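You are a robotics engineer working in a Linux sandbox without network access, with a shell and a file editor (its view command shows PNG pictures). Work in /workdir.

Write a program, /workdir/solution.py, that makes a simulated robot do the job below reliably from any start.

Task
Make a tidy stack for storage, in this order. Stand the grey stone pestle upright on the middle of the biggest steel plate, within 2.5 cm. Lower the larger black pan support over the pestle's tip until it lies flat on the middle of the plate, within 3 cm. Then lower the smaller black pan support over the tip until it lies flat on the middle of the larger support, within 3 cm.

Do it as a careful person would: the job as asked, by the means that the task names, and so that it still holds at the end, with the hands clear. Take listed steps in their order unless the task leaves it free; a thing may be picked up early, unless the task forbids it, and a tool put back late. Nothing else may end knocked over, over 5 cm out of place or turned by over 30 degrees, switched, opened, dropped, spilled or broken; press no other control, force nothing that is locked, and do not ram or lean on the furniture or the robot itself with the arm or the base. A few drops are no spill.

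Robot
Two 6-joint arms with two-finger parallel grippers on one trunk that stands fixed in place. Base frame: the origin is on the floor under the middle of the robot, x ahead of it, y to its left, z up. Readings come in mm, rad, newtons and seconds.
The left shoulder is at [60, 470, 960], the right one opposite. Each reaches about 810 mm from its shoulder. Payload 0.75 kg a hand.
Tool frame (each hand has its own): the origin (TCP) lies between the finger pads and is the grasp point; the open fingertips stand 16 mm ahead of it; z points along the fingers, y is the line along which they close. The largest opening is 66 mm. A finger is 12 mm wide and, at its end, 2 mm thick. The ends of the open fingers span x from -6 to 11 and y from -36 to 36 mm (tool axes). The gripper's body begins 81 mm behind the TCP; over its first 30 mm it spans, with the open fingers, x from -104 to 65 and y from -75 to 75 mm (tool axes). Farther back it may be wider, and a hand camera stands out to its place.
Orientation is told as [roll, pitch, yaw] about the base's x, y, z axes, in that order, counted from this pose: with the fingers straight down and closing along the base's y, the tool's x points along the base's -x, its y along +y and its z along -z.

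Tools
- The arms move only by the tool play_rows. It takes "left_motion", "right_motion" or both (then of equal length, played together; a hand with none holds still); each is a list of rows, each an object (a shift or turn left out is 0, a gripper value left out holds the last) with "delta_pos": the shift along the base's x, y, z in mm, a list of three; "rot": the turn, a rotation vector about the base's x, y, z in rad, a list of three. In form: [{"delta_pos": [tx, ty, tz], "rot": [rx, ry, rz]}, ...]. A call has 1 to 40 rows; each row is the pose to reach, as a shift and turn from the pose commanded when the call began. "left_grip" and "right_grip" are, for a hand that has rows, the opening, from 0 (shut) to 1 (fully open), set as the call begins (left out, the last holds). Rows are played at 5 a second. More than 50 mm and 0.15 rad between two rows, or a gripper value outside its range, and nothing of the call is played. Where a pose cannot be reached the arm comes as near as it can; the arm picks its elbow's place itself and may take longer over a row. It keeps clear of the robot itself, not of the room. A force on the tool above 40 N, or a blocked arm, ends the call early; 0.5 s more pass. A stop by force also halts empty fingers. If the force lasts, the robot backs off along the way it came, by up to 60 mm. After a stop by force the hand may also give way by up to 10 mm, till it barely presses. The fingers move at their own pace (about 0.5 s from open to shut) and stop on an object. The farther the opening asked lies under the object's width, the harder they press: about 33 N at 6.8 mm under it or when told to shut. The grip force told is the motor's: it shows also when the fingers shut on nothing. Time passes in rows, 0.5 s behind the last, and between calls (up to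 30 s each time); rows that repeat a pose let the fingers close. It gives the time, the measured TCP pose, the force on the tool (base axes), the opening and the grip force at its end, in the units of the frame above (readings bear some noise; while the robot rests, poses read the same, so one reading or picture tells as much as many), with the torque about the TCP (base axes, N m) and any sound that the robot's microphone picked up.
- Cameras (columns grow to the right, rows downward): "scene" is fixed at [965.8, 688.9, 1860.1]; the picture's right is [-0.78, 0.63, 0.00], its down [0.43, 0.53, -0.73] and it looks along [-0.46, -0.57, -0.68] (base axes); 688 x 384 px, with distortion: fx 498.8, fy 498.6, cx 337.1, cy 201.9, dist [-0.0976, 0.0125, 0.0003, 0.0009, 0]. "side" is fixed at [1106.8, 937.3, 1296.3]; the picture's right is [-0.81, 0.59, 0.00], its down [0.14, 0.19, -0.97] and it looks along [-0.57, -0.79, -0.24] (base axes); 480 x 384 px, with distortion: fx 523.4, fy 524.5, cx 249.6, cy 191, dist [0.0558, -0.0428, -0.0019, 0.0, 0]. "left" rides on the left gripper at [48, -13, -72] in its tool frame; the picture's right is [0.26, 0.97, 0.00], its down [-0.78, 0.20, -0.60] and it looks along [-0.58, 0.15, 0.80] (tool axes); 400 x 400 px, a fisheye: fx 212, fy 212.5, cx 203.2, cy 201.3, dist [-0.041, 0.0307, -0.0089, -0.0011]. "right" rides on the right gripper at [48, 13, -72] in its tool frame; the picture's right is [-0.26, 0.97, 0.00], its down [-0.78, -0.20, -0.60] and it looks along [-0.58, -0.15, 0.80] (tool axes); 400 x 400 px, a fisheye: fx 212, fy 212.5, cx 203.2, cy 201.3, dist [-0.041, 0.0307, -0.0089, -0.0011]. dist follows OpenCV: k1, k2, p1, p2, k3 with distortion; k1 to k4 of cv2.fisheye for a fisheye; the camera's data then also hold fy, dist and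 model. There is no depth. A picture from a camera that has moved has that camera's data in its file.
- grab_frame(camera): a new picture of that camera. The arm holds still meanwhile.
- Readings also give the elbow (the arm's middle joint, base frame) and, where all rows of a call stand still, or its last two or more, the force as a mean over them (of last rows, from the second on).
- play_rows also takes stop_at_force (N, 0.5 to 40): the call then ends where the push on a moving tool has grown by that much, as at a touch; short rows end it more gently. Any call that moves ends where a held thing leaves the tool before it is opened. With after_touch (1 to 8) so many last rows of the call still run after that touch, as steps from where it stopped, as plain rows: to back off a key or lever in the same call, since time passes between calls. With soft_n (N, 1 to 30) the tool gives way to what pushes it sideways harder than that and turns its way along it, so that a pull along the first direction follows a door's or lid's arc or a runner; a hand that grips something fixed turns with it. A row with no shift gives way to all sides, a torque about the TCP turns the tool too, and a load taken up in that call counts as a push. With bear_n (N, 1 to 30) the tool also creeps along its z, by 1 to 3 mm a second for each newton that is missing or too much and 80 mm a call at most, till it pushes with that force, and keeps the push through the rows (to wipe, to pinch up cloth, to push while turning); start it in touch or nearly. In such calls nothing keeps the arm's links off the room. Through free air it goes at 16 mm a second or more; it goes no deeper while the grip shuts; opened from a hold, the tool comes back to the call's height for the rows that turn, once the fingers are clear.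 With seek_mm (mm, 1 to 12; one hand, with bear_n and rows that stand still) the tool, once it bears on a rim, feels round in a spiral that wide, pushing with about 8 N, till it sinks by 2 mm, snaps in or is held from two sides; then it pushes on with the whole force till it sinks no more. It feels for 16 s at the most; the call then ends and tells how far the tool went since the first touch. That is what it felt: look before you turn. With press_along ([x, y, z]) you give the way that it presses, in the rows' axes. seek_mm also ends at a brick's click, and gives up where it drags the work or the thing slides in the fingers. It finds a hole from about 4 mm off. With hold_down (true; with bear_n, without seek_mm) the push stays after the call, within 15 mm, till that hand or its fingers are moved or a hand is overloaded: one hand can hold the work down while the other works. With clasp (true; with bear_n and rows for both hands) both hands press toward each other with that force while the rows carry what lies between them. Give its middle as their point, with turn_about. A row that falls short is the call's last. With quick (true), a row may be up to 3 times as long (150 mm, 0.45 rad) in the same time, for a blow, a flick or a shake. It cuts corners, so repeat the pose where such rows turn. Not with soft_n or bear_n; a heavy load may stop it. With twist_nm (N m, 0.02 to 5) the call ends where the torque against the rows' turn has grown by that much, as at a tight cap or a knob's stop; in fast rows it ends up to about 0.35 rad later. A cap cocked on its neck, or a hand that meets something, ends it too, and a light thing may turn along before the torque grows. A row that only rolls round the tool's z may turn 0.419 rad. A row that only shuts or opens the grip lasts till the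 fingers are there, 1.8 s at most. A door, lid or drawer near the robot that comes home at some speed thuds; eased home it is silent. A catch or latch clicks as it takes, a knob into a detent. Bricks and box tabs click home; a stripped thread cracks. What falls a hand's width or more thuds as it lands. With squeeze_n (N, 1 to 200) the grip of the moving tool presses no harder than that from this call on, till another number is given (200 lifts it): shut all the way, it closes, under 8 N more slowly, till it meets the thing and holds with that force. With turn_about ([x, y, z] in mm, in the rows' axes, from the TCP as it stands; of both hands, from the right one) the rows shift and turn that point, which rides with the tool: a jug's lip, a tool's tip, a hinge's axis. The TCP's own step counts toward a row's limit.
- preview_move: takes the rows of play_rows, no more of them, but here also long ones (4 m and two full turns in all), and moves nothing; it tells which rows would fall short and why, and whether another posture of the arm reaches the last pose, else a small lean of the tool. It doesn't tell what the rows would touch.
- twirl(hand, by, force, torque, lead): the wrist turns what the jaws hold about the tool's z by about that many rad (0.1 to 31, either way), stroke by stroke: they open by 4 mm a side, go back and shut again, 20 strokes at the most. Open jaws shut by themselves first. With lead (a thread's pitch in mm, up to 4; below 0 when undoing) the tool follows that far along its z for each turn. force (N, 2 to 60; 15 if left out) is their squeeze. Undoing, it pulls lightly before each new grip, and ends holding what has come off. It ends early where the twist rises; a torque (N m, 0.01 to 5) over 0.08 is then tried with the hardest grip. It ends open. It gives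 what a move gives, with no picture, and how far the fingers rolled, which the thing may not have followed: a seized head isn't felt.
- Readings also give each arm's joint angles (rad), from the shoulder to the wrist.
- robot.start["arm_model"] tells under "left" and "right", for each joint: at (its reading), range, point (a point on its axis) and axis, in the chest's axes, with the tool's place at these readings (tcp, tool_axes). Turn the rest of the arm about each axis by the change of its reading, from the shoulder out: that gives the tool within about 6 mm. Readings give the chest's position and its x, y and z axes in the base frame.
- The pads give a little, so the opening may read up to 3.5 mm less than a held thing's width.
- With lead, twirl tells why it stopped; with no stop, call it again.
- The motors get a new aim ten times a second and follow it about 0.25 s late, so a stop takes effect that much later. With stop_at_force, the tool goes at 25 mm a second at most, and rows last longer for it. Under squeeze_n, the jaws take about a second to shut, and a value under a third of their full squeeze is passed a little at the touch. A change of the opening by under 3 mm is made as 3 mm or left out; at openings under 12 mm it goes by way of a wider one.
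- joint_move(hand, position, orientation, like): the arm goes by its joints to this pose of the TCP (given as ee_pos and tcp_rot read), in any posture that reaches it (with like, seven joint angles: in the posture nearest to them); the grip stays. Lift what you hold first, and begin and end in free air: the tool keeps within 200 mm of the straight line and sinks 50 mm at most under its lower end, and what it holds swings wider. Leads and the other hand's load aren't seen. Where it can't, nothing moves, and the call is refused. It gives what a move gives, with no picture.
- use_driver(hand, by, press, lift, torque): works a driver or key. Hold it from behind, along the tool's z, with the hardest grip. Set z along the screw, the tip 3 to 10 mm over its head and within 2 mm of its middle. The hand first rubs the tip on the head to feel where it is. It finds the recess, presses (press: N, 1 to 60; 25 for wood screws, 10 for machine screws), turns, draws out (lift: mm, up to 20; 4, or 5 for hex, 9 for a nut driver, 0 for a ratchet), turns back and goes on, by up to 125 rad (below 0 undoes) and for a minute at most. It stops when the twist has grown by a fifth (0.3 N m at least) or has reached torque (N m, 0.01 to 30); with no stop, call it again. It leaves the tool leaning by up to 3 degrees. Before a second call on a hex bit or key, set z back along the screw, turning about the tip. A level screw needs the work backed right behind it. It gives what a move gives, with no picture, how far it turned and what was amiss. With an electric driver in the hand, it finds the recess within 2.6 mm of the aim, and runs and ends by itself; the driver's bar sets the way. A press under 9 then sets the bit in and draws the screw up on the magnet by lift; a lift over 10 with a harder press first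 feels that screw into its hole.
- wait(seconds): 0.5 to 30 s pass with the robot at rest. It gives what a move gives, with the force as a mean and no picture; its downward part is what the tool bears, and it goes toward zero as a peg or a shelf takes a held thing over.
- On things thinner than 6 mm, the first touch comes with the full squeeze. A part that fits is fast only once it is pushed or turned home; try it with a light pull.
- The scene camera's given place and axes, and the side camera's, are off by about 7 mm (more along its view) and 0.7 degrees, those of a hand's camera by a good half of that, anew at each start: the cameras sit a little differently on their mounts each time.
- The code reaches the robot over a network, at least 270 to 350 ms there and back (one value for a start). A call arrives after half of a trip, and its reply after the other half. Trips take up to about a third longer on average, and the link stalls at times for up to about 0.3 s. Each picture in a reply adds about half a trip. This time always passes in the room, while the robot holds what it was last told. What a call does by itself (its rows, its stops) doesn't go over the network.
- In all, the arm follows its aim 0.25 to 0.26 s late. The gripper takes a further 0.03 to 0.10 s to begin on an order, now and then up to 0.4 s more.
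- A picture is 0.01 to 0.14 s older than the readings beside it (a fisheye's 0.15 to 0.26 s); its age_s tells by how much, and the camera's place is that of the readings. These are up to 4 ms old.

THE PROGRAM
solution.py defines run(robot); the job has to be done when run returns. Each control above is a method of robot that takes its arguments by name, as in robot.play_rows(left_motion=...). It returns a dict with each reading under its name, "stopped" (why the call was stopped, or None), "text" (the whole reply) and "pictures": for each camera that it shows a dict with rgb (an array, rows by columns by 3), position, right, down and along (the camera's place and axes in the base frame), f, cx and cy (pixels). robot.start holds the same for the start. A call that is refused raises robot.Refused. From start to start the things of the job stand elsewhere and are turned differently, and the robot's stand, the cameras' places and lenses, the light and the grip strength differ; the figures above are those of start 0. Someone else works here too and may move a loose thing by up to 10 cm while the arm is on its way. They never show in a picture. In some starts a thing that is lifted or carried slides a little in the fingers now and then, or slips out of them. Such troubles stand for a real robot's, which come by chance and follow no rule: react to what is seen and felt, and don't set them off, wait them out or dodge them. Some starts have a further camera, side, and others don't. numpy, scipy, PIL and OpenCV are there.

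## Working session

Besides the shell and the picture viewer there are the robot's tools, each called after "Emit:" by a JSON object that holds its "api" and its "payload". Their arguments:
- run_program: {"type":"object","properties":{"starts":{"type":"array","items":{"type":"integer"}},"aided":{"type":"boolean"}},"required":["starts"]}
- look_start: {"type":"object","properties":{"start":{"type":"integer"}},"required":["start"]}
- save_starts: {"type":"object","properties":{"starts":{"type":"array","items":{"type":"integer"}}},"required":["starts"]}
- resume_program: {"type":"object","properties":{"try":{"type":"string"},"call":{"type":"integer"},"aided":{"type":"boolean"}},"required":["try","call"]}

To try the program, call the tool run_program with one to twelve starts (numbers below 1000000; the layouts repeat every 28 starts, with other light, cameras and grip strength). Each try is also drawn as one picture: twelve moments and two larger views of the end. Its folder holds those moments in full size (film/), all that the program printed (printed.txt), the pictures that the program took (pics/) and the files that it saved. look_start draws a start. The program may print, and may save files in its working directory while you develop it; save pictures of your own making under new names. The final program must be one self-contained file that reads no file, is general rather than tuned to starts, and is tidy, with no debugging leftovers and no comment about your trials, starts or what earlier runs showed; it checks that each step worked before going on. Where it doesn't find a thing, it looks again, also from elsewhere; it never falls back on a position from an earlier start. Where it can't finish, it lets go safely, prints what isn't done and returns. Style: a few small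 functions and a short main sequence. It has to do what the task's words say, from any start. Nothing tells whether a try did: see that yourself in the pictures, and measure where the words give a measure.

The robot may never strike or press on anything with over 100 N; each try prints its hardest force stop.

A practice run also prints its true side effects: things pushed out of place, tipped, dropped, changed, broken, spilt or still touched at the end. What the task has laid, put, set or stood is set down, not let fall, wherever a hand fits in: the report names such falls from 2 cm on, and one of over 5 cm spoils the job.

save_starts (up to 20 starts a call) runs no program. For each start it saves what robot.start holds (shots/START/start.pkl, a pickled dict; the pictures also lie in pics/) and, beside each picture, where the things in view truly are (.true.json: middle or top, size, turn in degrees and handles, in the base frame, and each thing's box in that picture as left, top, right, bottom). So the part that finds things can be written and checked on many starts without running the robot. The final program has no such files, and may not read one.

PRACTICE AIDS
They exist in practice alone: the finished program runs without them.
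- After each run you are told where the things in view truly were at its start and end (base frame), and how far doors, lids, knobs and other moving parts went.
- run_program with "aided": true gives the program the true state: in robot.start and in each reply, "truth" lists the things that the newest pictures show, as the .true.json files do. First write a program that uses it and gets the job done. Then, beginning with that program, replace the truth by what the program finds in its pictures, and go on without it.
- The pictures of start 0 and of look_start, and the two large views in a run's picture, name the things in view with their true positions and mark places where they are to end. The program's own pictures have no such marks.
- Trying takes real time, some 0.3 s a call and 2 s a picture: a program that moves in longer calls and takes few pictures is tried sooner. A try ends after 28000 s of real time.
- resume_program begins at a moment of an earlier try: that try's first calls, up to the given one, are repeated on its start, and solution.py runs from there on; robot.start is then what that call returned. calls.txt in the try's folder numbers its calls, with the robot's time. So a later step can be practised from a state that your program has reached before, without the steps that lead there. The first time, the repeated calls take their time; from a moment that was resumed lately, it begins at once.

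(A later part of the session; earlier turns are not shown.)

Emit:
{"api": "run_program", "payload": {"starts": [1,2,3,4,5,6], "aided": true}}

```text
start 1: the program ran to its end; ended at 260 s after 124 calls; force stops 0; side effects: none; picture: runs/015_start1/film.png
truly, at the start (base frame, mm): stone pestle middle [335.0, 133.0, 936.0], turned -77.0 degrees; steel dinner plate middle [570.0, 10.0, 872.0], turned 90.0 degrees; middle pan support middle [448.0, -277.0, 878.0], turned 0.0 degrees; near pan support middle [413.0, 305.0, 878.0], turned -8.0 degrees; fourth top prep drawer middle [440.0, 165.0, 717.0], slid to 0.0 (shut 0.0, open 290.0); sweet lime half middle [635.0, 205.0, 878.0], turned -90.0 degrees; fifth top prep drawer middle [440.0, -305.0, 717.0], slid to 0.0 (shut 0.0, open 290.0)
truly, at the end (base frame, mm): stone pestle middle [570.0, 15.0, 940.0], turned -97.0 degrees; steel dinner plate middle [570.0, 10.0, 872.0], turned 90.0 degrees; middle pan support middle [571.0, 12.0, 882.0], turned 55.0 degrees; near pan support middle [566.0, 14.0, 914.0], turned -65.0 degrees; mustard seed tumbler middle [600.0, -390.0, 895.0], turned -90.0 degrees; sweet lime half middle [635.0, 205.0, 878.0], turned -90.0 degrees; sweet lime half middle [645.0, 270.0, 878.0], turned -90.0 degrees; spice box lid middle [700.0, -230.0, 932.0], turned -90.0 degrees; fifth top prep drawer middle [440.0, -305.0, 717.0], slid to 0.0 (shut 0.0, open 290.0)
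truly, parts that move: fourth top prep drawer slides from 0 (shut) to 290 (open) mm: 0 at the start, 0 to 0 on the way, 0 at the end; fifth top prep drawer slides from 0 (shut) to 290 (open) mm: 0 at the start, 0 to 0 on the way, 0 at the end; coconut scraper crank turns from 0 (shut) to 360 (open) degrees: 0 at the start, 0 to 0 on the way, 0 at the end; fifth middle prep drawer slides from 0 (shut) to 290 (open) mm: 0 at the start, 0 to 0 on the way, 0 at the end; fourth middle prep drawer slides from 0 (shut) to 290 (open) mm: 0 at the start, 0 to 0 on the way, 0 at the end
r [-6.4  0.1 -2.6]
      fit pestle r=0.38 at [562.9  15.6 862. ] tilt [ 0. -0.] yaw -20 moved [-0.6 -0.5 -0.  -0.  -0.  -0. ]  | true[570.0, 15.0, 940.0] tilt 0 yaw -97.0 err [-7.1  0.6 -2. ]
[116] t=244.6 left n=8 d=[  0.6  -2.6 -49.3] r=[ 3.7  9.3 -0.5] -> [500.2, 13.6, 936.0] F=[-11.9, 13.6, 2.7] w=9.6 gf=27.8 q=[ 54. -91.  28. 101.]    
[117] t=245.8 left n=2 d=[ 2.9 -0.6 -2.3] r=[ 0.6 -0.   0.9] -> [503.4, 12.6, 933.0] F=[-9.4, 14.2, 3.1] w=9.6 gf=28.5 q=[ 54. -89.  28. 100.]    
[118] t=248.1 left n=3 d=[0. 0. 0.] r=[0. 0. 0.] -> [503.7, 12.5, 933.0] F=[-7.0, 7.9, 2.7] w=66.0 gf=0.1 q=[ 54. -89.  28. 100.] {'squeeze_n': 200, 'left_grip': 1}   
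[119] t=250.9 left n=10 d=[-57.9  21.5  47.9] r=[0. 0. 0.] -> [450.0, 32.0, 965.4] F=[9.9, -13.6, -6.2] w=66.0 gf=0.1 q=[ 59. -85.  32.  98.]    
[120] t=253.3 left n=8 d=[  0.    0.  138.8] r=[0. 0. 0.] -> [451.7, 29.2, 1099.1] F=[0.2, 0.5, -7.4] w=66.0 gf=0.0 q=[ 59. -55.  41.  60.]    
[121] t=257.4 left n=16 d=[-145.   220.    25.1] r=[ 24.4  44.4 -18. ] -> [307.9, 251.0, 1142.2] F=[2.1, -4.1, -3.5] w=66.0 gf=0.1 q=[40.  2. 91. -4.]    
   [123] locate n=599 [-13.8 -23.5  -1.3   0.6   0.1  -2.8] cam z=333
   [124] locate n=682 [-0.4 -0.3  0.3  0.1 -0.1  0. ] cam z=337
      fit plate r=0.37 at [563.6  10.6 856. ] tilt [0. 0.] yaw -1 moved [ 1.   0.2  0.9  0.   0.  -0. ]  | true[570.0, 10.0, 872.0] tilt 0 yaw 90.0 err [-6.4  0.6 -4. ]
      fit pestle r=0.37 at [563.7  14.4 862.1] tilt [0. 0.] yaw -20 moved [ 0.7 -1.2  0.2 -0.   0.  -0. ]  | true[570.0, 15.0, 940.0] tilt 0 yaw -97.0 err [-6.3 -0.6 -1.9]
      fit larger support r=0.39 at [564.7  11.8 863.7] tilt [-0.  0.] yaw 100 moved [ 0.7 -0.  -0.8 -0.  -0.  -0.2]  | true[571.0, 12.0, 882.0] tilt 0 yaw 55.0 err [-6.3 -0.2  0.2]
      fit smaller support r=0.35 at [559.3  13.3 895.2] tilt [0. 0.] yaw -19 moved [-3.7 -2.3 -3.3 -0.   0.   0.5]  | true[566.0, 14.0, 914.0] tilt 0 yaw -65.0 err [-6.7 -0.7 -0.3]
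      fit pestle r=0.38 at [563.1  14.5 862.7] tilt [ 0.9 -0.3] yaw -20 moved [-0.6  0.1  0.6  0.3  0.9 -0.2]  | true[570.0, 15.0, 940.0] tilt 0 yaw -97.0 err [-5.7 -0.9 -1.3]
      fit larger support r=0.39 at [564.7  11.8 863.2] tilt [0.4 0.4] yaw 100 moved [-0.  -0.  -0.4 -0.4  0.4 -0. ]  | true[571.0, 12.0, 882.0] tilt 0 yaw 55.0 err [-6.2 -0.1 -0.3]
      fit smaller support r=0.36 at [559.1  13.6 894.4] tilt [ 0.7 -0.4] yaw -19 moved [-0.2  0.2 -0.8  0.4  0.7  0.1]  | true[566.0, 14.0, 914.0] tilt 0 yaw -65.0 err [-6.7 -0.6 -1.1]
cpu 77.972781573

start 2: the program ran to its end; ended at 404 s after 176 calls; force stops 0; side effects: none; picture: runs/015_start2/film.png
truly, at the start (base frame, mm): stone pestle middle [378.0, 122.0, 936.0], turned 140.0 degrees; steel dinner plate middle [570.0, 10.0, 872.0], turned 90.0 degrees; middle pan support middle [438.0, -371.0, 878.0], turned -174.0 degrees; near pan support middle [385.0, 308.0, 878.0], turned 3.0 degrees; fourth top prep drawer middle [440.0, 165.0, 717.0], slid to 0.0 (shut 0.0, open 290.0); sweet lime half middle [635.0, 205.0, 878.0], turned -90.0 degrees
truly, at the end (base frame, mm): stone pestle middle [568.0, 11.0, 940.0], turned 120.0 degrees; steel dinner plate middle [570.0, 10.0, 872.0], turned 90.0 degrees; middle pan support middle [566.0, 12.0, 882.0], turned -125.0 degrees; near pan support middle [567.0, 13.0, 914.0], turned -66.0 degrees; mustard seed tumbler middle [600.0, -390.0, 895.0], turned -90.0 degrees; sweet lime half middle [635.0, 205.0, 878.0], turned -90.0 degrees; sweet lime half middle [645.0, 270.0, 878.0], turned -90.0 degrees; fifth top prep drawer middle [440.0, -305.0, 717.0], slid to 0.0 (shut 0.0, open 290.0); fruit plate middle [660.0, 235.0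, 869.0], turned -90.0 degrees; spice box lid middle [700.0, -230.0, 932.0], turned -90.0 degrees
truly, parts that move: fourth top prep drawer slides from 0 (shut) to 290 (open) mm: 0 at the start, 0 to 0 on the way, 0 at the end; fifth top prep drawer slides from 0 (shut) to 290 (open) mm: 0 at the start, 0 to 0 on the way, 0 at the end; coconut scraper crank turns from 0 (shut) to 360 (open) degrees: 0 at the start, 0 to 0 on the way, 0 at the end; fifth middle prep drawer slides from 0 (shut) to 290 (open) mm: 0 at the start, 0 to 0 on the way, 0 at the end; third top prep drawer slides from 0 (shut) to 290 (open) mm: 0 at the start, 0 to 0 on the way, 0 at the end; fourth middle prep drawer slides from 0 (shut) to 290 (open) mm: 0 at the start, 0 to 0 on the way, 0 at the end
 2.6 -2.3]
      fit pestle r=0.42 at [564.5  15.6 859.4] tilt [0. 0.] yaw -20 moved [-1.4 -0.2 -1.   0.  -0.   0. ]  | true[568.0, 11.0, 940.0] tilt 0 yaw 120.0 err [-3.5  4.6 -4.6]
[168] t=388.9 left n=8 d=[  0.9  -0.3 -50.3] r=[ 3.6  9.1 -0.3] -> [513.2, 26.1, 937.3] F=[-12.3, 13.9, 3.2] w=9.4 gf=32.7 q=[ 53. -89.  28. 102.]    
[169] t=390.2 left n=2 d=[ 2.2 -3.6 -0.8] r=[-0.2  0.7  0.1] -> [516.7, 22.8, 934.9] F=[-12.5, 13.5, 1.7] w=9.4 gf=32.8 q=[ 53. -86.  28.  99.]    
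[170] t=392.1 left n=3 d=[0. 0. 0.] r=[0. 0. 0.] -> [517.4, 22.2, 934.9] F=[-9.4, 12.4, 3.7] w=65.5 gf=0.1 q=[ 53. -86.  27.  98.] {'squeeze_n': 200, 'left_grip': 1}   
[171] t=395.1 left n=10 d=[-56.9  23.6  48.2] r=[0. 0. 0.] -> [463.3, 43.7, 968.6] F=[10.6, -14.1, -5.3] w=65.5 gf=0.1 q=[ 57. -83.  31.  98.]    
[172] t=397.5 left n=8 d=[  0.    0.  138.4] r=[0. 0. 0.] -> [465.5, 40.7, 1102.7] F=[0.7, 1.8, -8.6] w=65.5 gf=0.0 q=[ 57. -52.  41.  59.]    
[173] t=401.6 left n=16 d=[-150.4  216.3   24.3] r=[ 25.5  43.6 -16.4] -> [315.6, 257.6, 1144.9] F=[5.1, -4.0, -1.9] w=65.5 gf=0.1 q=[40. -0. 93. -1.]    
   [175] locate n=627 [ -8.  -18.2   2.    0.5  -0.5   0.9] cam z=347
   [176] locate n=687 [-0.1 -0.1  0.4  0.  -0.  -0. ] cam z=325
      fit plate r=0.35 at [566.5  12.3 854.9] tilt [-0.  0.] yaw 0 moved [ 0.2 -0.1  0.2 -0.   0.   0. ]  | true[570.0, 10.0, 872.0] tilt 0 yaw 90.0 err [-3.5  2.3 -5.1]
      fit pestle r=0.44 at [564.3  13.1 859.4] tilt [ 0. -0.] yaw -20 moved [-0.2 -2.5  0.   0.   0.  -0. ]  | true[568.0, 11.0, 940.0] tilt 0 yaw 120.0 err [-3.7  2.1 -4.6]
      fit larger support r=0.42 at [562.8  13.8 863.8] tilt [-0. -0.] yaw -170 moved [ 0.2  0.3 -0.7  0.   0.   0.1]  | true[566.0, 12.0, 882.0] tilt 0 yaw -125.0 err [-3.2  1.8  0.3]
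      fit smaller support r=0.34 at [563.7  13.7 895.8] tilt [-0.  0.] yaw 70 moved [-0.8 -1.9 -2.7 -0.  -0.  -0.2]  | true[567.0, 13.0, 914.0] tilt 0 yaw -66.0 err [-3.3  0.7  0.3]
      fit pestle r=0.46 at [566.  16. 859.] tilt [-1.2 -1.8] yaw -20 moved [ 1.6  2.9 -0.4  1.8 -1.2 -0. ]  | true[568.0, 11.0, 940.0] tilt 0 yaw 120.0 err [-3.6  2.7 -5. ]
      fit larger support r=0.43 at [562.6  13.9 863.5] tilt [0.5 0.1] yaw -170 moved [-0.1  0.1 -0.3 -0.1  0.5  0.1]  | true[566.0, 12.0, 882.0] tilt 0 yaw -125.0 err [-3.2  1.9  0. ]
      fit smaller support r=0.35 at [563.8  13.8 894.6] tilt [ 0.8 -0. ] yaw 70 moved [ 0.1  0.1 -1.2  0.   0.8 -0.1]  | true[567.0, 13.0, 914.0] tilt 0 yaw -66.0 err [-2.9  0.8 -0.9]
cpu 105.646667088

start 3: the program ran to its end; ended at 266 s after 130 calls; force stops 0; side effects: none; picture: runs/015_start3/film.png
truly, at the start (base frame, mm): stone pestle middle [340.0, 104.0, 936.0], turned -75.0 degrees; steel dinner plate middle [570.0, 60.0, 872.0], turned 90.0 degrees; middle pan support middle [419.0, -309.0, 878.0], turned 40.0 degrees; near pan support middle [434.0, 499.0, 878.0], turned -76.0 degrees; fourth top prep drawer middle [440.0, 215.0, 717.0], slid to 0.0 (shut 0.0, open 290.0); fifth top prep drawer middle [440.0, -255.0, 717.0], slid to 0.0 (shut 0.0, open 290.0); sweet lime half middle [635.0, 255.0, 878.0], turned -90.0 degrees
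truly, at the end (base frame, mm): stone pestle middle [566.0, 59.0, 940.0], turned -84.0 degrees; steel dinner plate middle [570.0, 60.0, 872.0], turned 90.0 degrees; middle pan support middle [566.0, 59.0, 882.0], turned 65.0 degrees; near pan support middle [563.0, 61.0, 914.0], turned -154.0 degrees; mustard seed tumbler middle [600.0, -340.0, 895.0], turned -90.0 degrees; sweet lime half middle [635.0, 255.0, 878.0], turned -90.0 degrees; sweet lime half middle [645.0, 320.0, 878.0], turned -90.0 degrees; fruit plate middle [660.0, 285.0, 869.0], turned -90.0 degrees; spice box lid middle [700.0, -180.0, 932.0], turned -90.0 degrees; sweet lime half middle [700.0, 280.0, 878.0], turned -90.0 degrees
truly, parts that move: fourth top prep drawer slides from 0 (shut) to 290 (open) mm: 0 at the start, 0 to 0 on the way, 0 at the end; fifth top prep drawer slides from 0 (shut) to 290 (open) mm: 0 at the start, 0 to 0 on the way, 0 at the end; coconut scraper crank turns from 0 (shut) to 360 (open) degrees: 0 at the start, 0 to 0 on the way, 0 at the end; fifth middle prep drawer slides from 0 (shut) to 290 (open) mm: 0 at the start, 0 to 0 on the way, 0 at the end
lt 0 yaw -84.0 err [ 0.4 -2.5 -4.6]
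[122] t=251.2 left n=8 d=[ -1.   -0.  -49.8] r=[ 4.6  9.  -0.5] -> [531.7, 91.4, 926.8] F=[-14.0, 12.2, 3.2] w=9.8 gf=15.9 q=[ 47. -92.  27. 110.]    
[123] t=252.4 left n=2 d=[ 3.8 -1.3  0.4] r=[-0.9  0.7 -0. ] -> [535.6, 89.7, 926.6] F=[-13.3, 12.1, 4.3] w=9.8 gf=16.3 q=[ 47. -90.  26. 108.]    
[124] t=254.3 left n=3 d=[0. 0. 0.] r=[0. 0. 0.] -> [536.9, 88.9, 928.3] F=[-6.5, 6.6, 4.3] w=65.7 gf=0.1 q=[ 47. -91.  26. 110.] {'squeeze_n': 200, 'left_grip': 1}   
[125] t=257.1 left n=10 d=[-58.4  20.3  47.7] r=[0. 0. 0.] -> [483.2, 108.9, 960.8] F=[13.1, -13.5, -7.5] w=65.7 gf=0.2 q=[ 50. -86.  29. 106.]    
[126] t=259.5 left n=8 d=[  0.    0.  136.9] r=[0. 0. 0.] -> [484.3, 107.1, 1092.2] F=[0.8, 1.4, -10.2] w=65.7 gf=0.1 q=[ 50. -51.  39.  65.]    
[127] t=263.5 left n=16 d=[-147.4  181.5   25.5] r=[ 24.5  44.1 -20. ] -> [336.2, 287.4, 1131.1] F=[0.6, -2.1, -9.6] w=65.7 gf=0.0 q=[33.  0. 93. -2.]    
   [129] locate n=633 [17.4 10.2  0.6 -0.4 -1.1  2.3] cam z=334
   [130] locate n=506 [-0.3 -0.1  0.5  0.  -0.1  0. ] cam z=318
      fit plate r=0.35 at [570.2  57.3 856.4] tilt [ 0. -0.] yaw -0 moved [ 0.1 -0.2 -0.5  0.  -0.  -0. ]  | true[570.0, 60.0, 872.0] tilt 0 yaw 90.0 err [ 0.2 -2.7 -3.6]
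      fit pestle r=0.40 at [567.2  57.8 859.6] tilt [ 0. -0.] yaw -10 moved [ 0.8  1.3  0.2 -0.  -0.   0. ]  | true[566.0, 59.0, 940.0] tilt 0 yaw -84.0 err [ 1.2 -1.2 -4.4]
      fit larger support r=0.32 at [567.1  57.2 863.2] tilt [ 0. -0.] yaw 110 moved [-0.  -0.2 -0.9 -0.   0.   0.2]  | true[566.0, 59.0, 882.0] tilt 0 yaw 65.0 err [ 1.1 -1.8 -0.3]
      fit smaller support r=0.21 at [562.7  58.1 896. ] tilt [0. 0.] yaw 71 moved [-3.7  1.7 -2.5 -0.   0.   0.8]  | true[563.0, 61.0, 914.0] tilt 0 yaw -154.0 err [-0.3 -2.9  0.5]
      search smaller support r=0.02 at [430.1 -28.1 860.9] tilt [-0. -0.] yaw 43   | true[563.0, 61.0, 914.0] tilt 0 yaw -154.0 err [-132.9  -89.1  -34.6]
      fit pestle r=0.42 at [568.1  57.8 856.6] tilt [-0.1 -0. ] yaw -10 moved [ 0.9  0.  -3.1  0.  -0.1 -0.1]  | true[566.0, 59.0, 940.0] tilt 0 yaw -84.0 err [ 2.  -1.2 -7.4]
      fit larger support r=0.32 at [567.   57.1 862.9] tilt [0.  0.3] yaw 110 moved [-0.1 -0.1 -0.3 -0.3  0.  -0. ]  | true[566.0, 59.0, 882.0] tilt 0 yaw 65.0 err [ 1.  -1.8 -0.6]
      fit smaller support r=0.23 at [562.7  58.5 894.8] tilt [-0.1 -1.1] yaw 71 moved [-0.   0.3 -1.1  1.1 -0.1 -0.1]  | true[563.0, 61.0, 914.0] tilt 0 yaw -154.0 err [-0.3 -2.9 -0.7]
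cpu 80.67437965

start 4: the program ran to its end; ended at 270 s after 131 calls; force stops 0; side effects: none; picture: runs/015_start4/film.png
truly, at the start (base frame, mm): stone pestle middle [323.0, 125.0, 936.0], turned -99.0 degrees; steel dinner plate middle [570.0, 10.0, 872.0], turned 90.0 degrees; middle pan support middle [417.0, -330.0, 878.0], turned 176.0 degrees; near pan support middle [391.0, 321.0, 878.0], turned 133.0 degrees; fourth top prep drawer middle [440.0, 165.0, 717.0], slid to 0.0 (shut 0.0, open 290.0); mustard seed tumbler middle [600.0, -390.0, 895.0], turned -90.0 degrees; sweet lime half middle [635.0, 205.0, 878.0], turned -90.0 degrees
truly, at the end (base frame, mm): stone pestle middle [569.0, 9.0, 940.0], turned -130.0 degrees; steel dinner plate middle [570.0, 10.0, 872.0], turned 90.0 degrees; middle pan support middle [570.0, 9.0, 882.0], turned -115.0 degrees; near pan support middle [565.0, 6.0, 914.0], turned 26.0 degrees; mustard seed tumbler middle [600.0, -390.0, 895.0], turned -90.0 degrees; sweet lime half middle [635.0, 205.0, 878.0], turned -90.0 degrees; fifth top prep drawer middle [440.0, -305.0, 717.0], slid to 0.0 (shut 0.0, open 290.0); sweet lime half middle [645.0, 270.0, 878.0], turned -90.0 degrees; spice box lid middle [700.0, -230.0, 932.0], turned -90.0 degrees; fruit plate middle [660.0, 235.0, 869.0], turned -90.0 degrees
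truly, parts that move: fourth top prep drawer slides from 0 (shut) to 290 (open) mm: 0 at the start, 0 to 0 on the way, 0 at the end; fifth top prep drawer slides from 0 (shut) to 290 (open) mm: 0 at the start, 0 to 0 on the way, 0 at the end; coconut scraper crank turns from 0 (shut) to 360 (open) degrees: 0 at the start, 0 to 0 on the way, 0 at the end; fifth middle prep drawer slides from 0 (shut) to 290 (open) mm: 0 at the start, 0 to 0 on the way, 0 at the end; fourth middle prep drawer slides from 0 (shut) to 290 (open) mm: 0 at the start, 0 to 0 on the way, 0 at the end
0, 940.0] tilt 0 yaw -130.0 err [ 1.1 -3.4 -2.8]
[122] t=254.0 left n=8 d=[  0.4  -1.7 -49.2] r=[3.7 9.4 0.5] -> [514.8, 18.7, 932.3] F=[-11.7, 13.4, 1.7] w=9.7 gf=33.0 q=[ 54. -86.  30.  99.]    
[123] t=255.2 left n=2 d=[ 3.3 -0.5 -0.2] r=[-0.3  0.3  0.7] -> [516.7, 17.2, 932.2] F=[-12.0, 13.5, 3.2] w=9.7 gf=33.3 q=[ 54. -85.  30.  98.]    
[124] t=257.1 left n=3 d=[0. 0. 0.] r=[0. 0. 0.] -> [517.0, 17.3, 932.0] F=[-7.3, 10.2, 2.1] w=65.6 gf=0.0 q=[ 54. -84.  30.  98.] {'squeeze_n': 200, 'left_grip': 1}   
[125] t=259.9 left n=10 d=[-57.8  21.6  48.1] r=[0. 0. 0.] -> [465.5, 37.8, 966.5] F=[10.1, -13.1, -5.8] w=65.6 gf=0.0 q=[ 58. -81.  34.  97.]    
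[126] t=262.4 left n=8 d=[  0.    0.  136.1] r=[0. 0. 0.] -> [467.1, 33.2, 1095.6] F=[1.0, 0.4, -9.1] w=65.6 gf=0.0 q=[ 58. -54.  43.  63.]    
[127] t=266.4 left n=16 d=[-150.9  232.5   27. ] r=[ 25.2  44.1 -18.9] -> [314.6, 267.9, 1144.6] F=[5.7, -5.1, 0.4] w=65.6 gf=0.0 q=[38.  0. 92. -3.]    
[128] t=267.8 right n=3 d=[-10.7  11.8 -24.7] r=[-0.2  2.6  3.3] -> [315.4, -274.8, 1125.6] F=[3.9, 0.6, 8.9] w=65.9 gf=0.0 q=[36.  2. 92. -4.]    
   [130] locate n=696 [-4.7 -8.1  0.3 -0.  -1.7  0.9] cam z=339
   [131] locate n=547 [ 3.   3.1 -3.7 -0.3  0.4  0.2] cam z=322
      fit plate r=0.42 at [573.3  10.4 854.7] tilt [0. 0.] yaw 1 moved [ 3.   0.3 -2.   0.   0.  -0. ]  | true[570.0, 10.0, 872.0] tilt 0 yaw 90.0 err [ 3.3  0.4 -5.3]
      fit pestle r=0.43 at [570.7   7.4 861. ] tilt [ 0. -0.] yaw -30 moved [ 0.6  1.8 -0.2 -0.   0.   0. ]  | true[569.0, 9.0, 940.0] tilt 0 yaw -130.0 err [ 1.7 -1.6 -3. ]
      fit larger support r=0.42 at [573.6   8.  863.6] tilt [-0.  0.] yaw 110 moved [ 0.7 -0.2 -0.9 -0.  -0.   0.1]  | true[570.0, 9.0, 882.0] tilt 0 yaw -115.0 err [ 3.6 -1.   0.1]
      fit smaller support r=0.39 at [567.9   5.3 895.8] tilt [-0.  0.] yaw -19 moved [-2.2 -0.3 -2.7 -0.  -0.   1. ]  | true[565.0, 6.0, 914.0] tilt 0 yaw 26.0 err [ 2.9 -0.7  0.3]
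      fit pestle r=0.44 at [570.4   7.2 859.5] tilt [-0.3 -0.7] yaw -30 moved [-0.3 -0.2 -1.5  0.7 -0.3  0. ]  | true[569.0, 9.0, 940.0] tilt 0 yaw -130.0 err [ 1.  -2.8 -4.5]
      fit larger support r=0.42 at [573.5   8.  863.3] tilt [ 0.4 -0. ] yaw 110 moved [-0.1 -0.  -0.3  0.   0.4 -0.1]  | true[570.0, 9.0, 882.0] tilt 0 yaw -115.0 err [ 3.7 -1.  -0.2]
      fit smaller support r=0.40 at [567.9   5.4 895.2] tilt [ 0.4 -0.4] yaw -19 moved [-0.   0.1 -0.6  0.4  0.4  0.1]  | true[565.0, 6.0, 914.0] tilt 0 yaw 26.0 err [ 3.  -0.7 -0.3]
cpu 79.690584126

start 5: the program ran to its end; ended at 387 s after 151 calls; force stops 2, the hardest at 40 N; side effects: pestle tipped; pestle on the floor; pestle was dropped, not set down; picture: runs/015_start5/film.png
truly, at the start (base frame, mm): stone pestle middle [395.0, -17.0, 936.0], turned -33.0 degrees; steel dinner plate middle [620.0, -40.0, 872.0], turned 90.0 degrees; middle pan support middle [503.0, -398.0, 878.0], turned -177.0 degrees; near pan support middle [419.0, 291.0, 878.0], turned -89.0 degrees; mustard seed tumbler middle [650.0, -440.0, 895.0], turned -90.0 degrees; fifth top prep drawer middle [490.0, -355.0, 717.0], slid to 0.0 (shut 0.0, open 290.0); spice box lid middle [750.0, -280.0, 932.0], turned -90.0 degrees; fourth top prep drawer middle [490.0, 115.0, 717.0], slid to 0.0 (shut 0.0, open 290.0); round spice box middle [750.0, -280.0, 888.0], turned -90.0 degrees
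truly, at the end (base frame, mm): stone pestle middle [288.0, -451.0, 18.0], turned -180.0 degrees; steel dinner plate middle [620.0, -40.0, 872.0], turned 90.0 degrees; middle pan support middle [503.0, -398.0, 878.0], turned -177.0 degrees; near pan support middle [419.0, 291.0, 878.0], turned -89.0 degrees
truly, parts that move: fifth top prep drawer slides from 0 (shut) to 290 (open) mm: 0 at the start, 0 to 0 on the way, 0 at the end; fourth top prep drawer slides from 0 (shut) to 290 (open) mm: 0 at the start, 0 to 0 on the way, 0 at the end; coconut scraper crank turns from 0 (shut) to 360 (open) degrees: 0 at the start, 0 to 0 on the way, 0 at the end
 right n=20 d=[245.1 314.6  -7.6] r=[-22.4  28.   59.3] -> [84.2, -582.5, 1126.0] F=[-5.8, -6.3, 4.7] w=65.9 gf=0.0 q=[-129.   33.  125. -131.]   OUT-OF-REACH 
   [144] locate n=631 [ 3.3 -2.  -1.5  0.4  0.6  0. ] cam z=327
   [145] locate n=0 [0. 0. 0. 0. 0. 0.] cam z=288
      fit larger support r=0.26 at [ 500.1 -399.7  858.5] tilt [ 0. -0.] yaw 48 moved [-0.  -1.5 -0.3  0.   0.  -0.1]  | true[503.0, -398.0, 878.0] tilt 0 yaw -177.0 err [-2.9 -1.7 -1. ]
      search larger support r=0.26 at [ 500.2 -399.4  858.7] tilt [ 0. -0.] yaw 138   | true[503.0, -398.0, 878.0] tilt 0 yaw -177.0 err [-2.8 -1.4 -0.8]
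      fit pestle r=0.30 at [ 190.4 -594.   859.1] tilt [2.6 5. ] yaw 0 moved [ 1.1  1.6  0.8 -5.   2.6  0. ]  | true[288.0, -451.0, 18.0] tilt 92 yaw -180.0 err [ -94.2 -136.4  916.7]
      fit larger support r=0.27 at [ 500.1 -399.9  858.1] tilt [ 0.3 -0.7] yaw 48 moved [ 0.  -0.3 -0.4  0.7  0.3 -0. ]  | true[503.0, -398.0, 878.0] tilt 0 yaw -177.0 err [-2.8 -2.1 -1.4]
      fit smaller support r=0.38 at [419.2 287.1 857.9] tilt [-1.2  0.6] yaw 135 moved [-0.  -0.5 -0.8 -0.6 -1.2 -0.1]  | true[419.0, 291.0, 878.0] tilt 0 yaw -89.0 err [-0.2 -3.7 -1.6]
[146] t=379.5 right n=5 d=[ 13.1 -43.2 -28.6] r=[  7.4 -12.6   0.8] -> [98.0, -622.4, 1098.6] F=[-4.0, 0.8, 6.8] w=65.9 gf=0.0 q=[-122.   41.  120. -128.]    
   [147] locate n=0 [0. 0. 0. 0. 0. 0.] cam z=241
      fit pestle r=0.14 at [ 186.2 -580.2  859. ] tilt [-0. -0.] yaw 0 moved [-3.1 15.4  0.8 -0.  -0.   0. ]  | true[288.0, -451.0, 18.0] tilt 92 yaw -180.0 err [-101.8 -129.2  917. ]
      search pestle r=0.23 at [ 160.1 -616.   858.8] tilt [ 0. -0.] yaw 0   | true[288.0, -451.0, 18.0] tilt 92 yaw -180.0 err [-127.9 -165.   916.8]
[148] t=383.0 right n=3 d=[0. 0. 0.] r=[0. 0. 0.] -> [98.2, -622.4, 1098.1] F=[-2.5, 2.2, 3.8] w=65.9 gf=0.0 q=[-122.   41.  120. -128.] {'squeeze_n': 200, 'right_grip': 1}   
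[149] t=384.9 right n=10 d=[-56.2 -15.4  53.8] r=[0. 0. 0.] -> [73.0, -630.9, 1121.8] F=[8.2, 6.8, -6.7] w=65.9 gf=0.1 q=[-126.   40.  125. -129.]   OUT-OF-REACH 
[150] t=385.9 right n=6 d=[-31.   -6.9  30.1] r=[-0.4  0.3  0.3] -> [72.5, -631.4, 1122.2] F=[6.9, 7.1, -7.1] w=65.9 gf=0.1 q=[-126.   40.  125. -129.]   OUT-OF-REACH 
[151] t=387.2 right n=6 d=[-30.5  -6.4  29.7] r=[-0.4  0.3  0.3] -> [70.3, -633.6, 1123.0] F=[7.8, 6.7, -8.1] w=65.9 gf=0.0 q=[-126.   40.  125. -129.]   OUT-OF-REACH 
Trying again: the pestle has been moved
Not done: pestle, larger support, smaller support
cpu 140.711959833

start 6: the program ran to its end; ended at 341 s after 164 calls; force stops 0; side effects: none; picture: runs/015_start6/film.png
truly, at the start (base frame, mm): stone pestle middle [389.0, 25.0, 936.0], turned -92.0 degrees; steel dinner plate middle [570.0, 10.0, 872.0], turned 90.0 degrees; middle pan support middle [420.0, -257.0, 878.0], turned 168.0 degrees; near pan support middle [447.0, 407.0, 878.0], turned 78.0 degrees; fourth top prep drawer middle [440.0, 165.0, 717.0], slid to 0.0 (shut 0.0, open 290.0); sweet lime half middle [635.0, 205.0, 878.0], turned -90.0 degrees; fifth top prep drawer middle [440.0, -305.0, 717.0], slid to 0.0 (shut 0.0, open 290.0)
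truly, at the end (base frame, mm): stone pestle middle [570.0, 10.0, 940.0], turned -112.0 degrees; steel dinner plate middle [570.0, 10.0, 872.0], turned 90.0 degrees; middle pan support middle [571.0, 8.0, 882.0], turned -125.0 degrees; near pan support middle [572.0, 15.0, 914.0], turned 25.0 degrees; mustard seed tumbler middle [600.0, -390.0, 895.0], turned -90.0 degrees; sweet lime half middle [635.0, 205.0, 878.0], turned -90.0 degrees; sweet lime half middle [645.0, 270.0, 878.0], turned -90.0 degrees; fruit plate middle [660.0, 235.0, 869.0], turned -90.0 degrees; fifth top prep drawer middle [440.0, -305.0, 717.0], slid to 0.0 (shut 0.0, open 290.0); spice box lid middle [700.0, -230.0, 932.0], turned -90.0 degrees
truly, parts that move: fourth top prep drawer slides from 0 (shut) to 290 (open) mm: 0 at the start, 0 to 0 on the way, 0 at the end; fifth top prep drawer slides from 0 (shut) to 290 (open) mm: 0 at the start, 0 to 0 on the way, 0 at the end; coconut scraper crank turns from 0 (shut) to 360 (open) degrees: 0 at the start, 0 to 0 on the way, 0 at the end; fifth middle prep drawer slides from 0 (shut) to 290 (open) mm: 0 at the start, 0 to 0 on the way, 0 at the end
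25.0 err [-1.  -0.8 -1.1]
      fit pestle r=0.41 at [571.5  12.1 863.7] tilt [0. 0.] yaw -20 moved [ 0.2 -1.5 -0.3 -0.  -0.  -0. ]  | true[570.0, 10.0, 940.0] tilt 0 yaw -112.0 err [ 1.5  2.1 -0.3]
[156] t=325.1 left n=8 d=[  0.6  -0.7 -49.4] r=[3.7 9.4 0.4] -> [518.2, 32.7, 930.4] F=[-12.0, 11.8, 1.2] w=9.6 gf=33.4 q=[ 52. -85.  27. 102.]    
[157] t=326.3 left n=2 d=[ 1.1 -3.7  0.2] r=[-0.3  0.3 -0.5] -> [520.1, 30.2, 929.7] F=[-11.5, 12.1, 1.3] w=9.6 gf=32.9 q=[ 52. -82.  27.  99.]    
[158] t=329.0 left n=3 d=[0. 0. 0.] r=[0. 0. 0.] -> [520.1, 30.2, 929.4] F=[-0.2, 0.1, 0.9] w=66.0 gf=0.0 q=[ 52. -82.  27.  99.] {'squeeze_n': 200, 'left_grip': 1}   
[159] t=331.8 left n=10 d=[-57.6  21.5  48.4] r=[0. 0. 0.] -> [466.0, 49.3, 965.3] F=[11.0, -13.0, -5.2] w=66.0 gf=0.1 q=[ 56. -80.  30.  98.]    
[160] t=334.2 left n=8 d=[  0.    0.  135.8] r=[0. 0. 0.] -> [468.1, 45.9, 1095.6] F=[0.9, 0.2, -8.4] w=66.0 gf=0.0 q=[ 56. -50.  41.  62.]    
[161] t=338.3 left n=16 d=[-154.6  218.8   25.5] r=[ 24.7  44.2 -17.7] -> [313.7, 265.3, 1139.7] F=[3.5, -3.6, -3.6] w=66.0 gf=0.1 q=[38.  2. 94.  1.]    
   [163] locate n=674 [-2.3 -2.7  0.5 -0.3  1.  -0.8] cam z=342
   [164] locate n=670 [-0.4 -0.2  0.4  0.1 -0.1  0. ] cam z=347
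      fit plate r=0.37 at [571.7   6.6 858.5] tilt [ 0. -0.] yaw -1 moved [ 0.2 -1.2  0.4  0.  -0.   0. ]  | true[570.0, 10.0, 872.0] tilt 0 yaw 90.0 err [ 1.7 -3.4 -1.5]
      fit pestle r=0.47 at [571.5  11.5 864.3] tilt [0. 0.] yaw -20 moved [ 0.  -0.7  0.6 -0.  -0.   0. ]  | true[570.0, 10.0, 940.0] tilt 0 yaw -112.0 err [1.5 1.5 0.3]
      fit larger support r=0.39 at [571.    7.  864.1] tilt [0. 0.] yaw 100 moved [ 0.5  0.1 -0.7  0.   0.   0.2]  | true[571.0, 8.0, 882.0] tilt 0 yaw -125.0 err [-0.  -1.   0.6]
      fit smaller support r=0.34 at [571.3  13.3 896.8] tilt [ 0. -0.] yaw 70 moved [-0.2  1.2 -1.7  0.   0.   0. ]  | true[572.0, 15.0, 914.0] tilt 0 yaw 25.0 err [-0.7 -1.7  1.3]
      fit pestle r=0.47 at [572.1  12.  860.1] tilt [-0.8 -0.6] yaw -20 moved [ 0.6  0.6 -4.2  0.6 -0.8  0.1]  | true[570.0, 10.0, 940.0] tilt 0 yaw -112.0 err [ 1.   1.2 -3.9]
      fit larger support r=0.39 at [571.    7.  863.9] tilt [ 0.4 -0.1] yaw 100 moved [-0.   0.  -0.3  0.1  0.4  0. ]  | true[571.0, 8.0, 882.0] tilt 0 yaw -125.0 err [ 0.1 -1.   0.4]
      fit smaller support r=0.35 at [571.1  13.7 895.8] tilt [ 0.9 -0.5] yaw 70 moved [-0.1  0.3 -1.   0.5  0.9 -0.1]  | true[572.0, 15.0, 914.0] tilt 0 yaw 25.0 err [-0.6 -1.5  0.3]
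cpu 94.076856741
```

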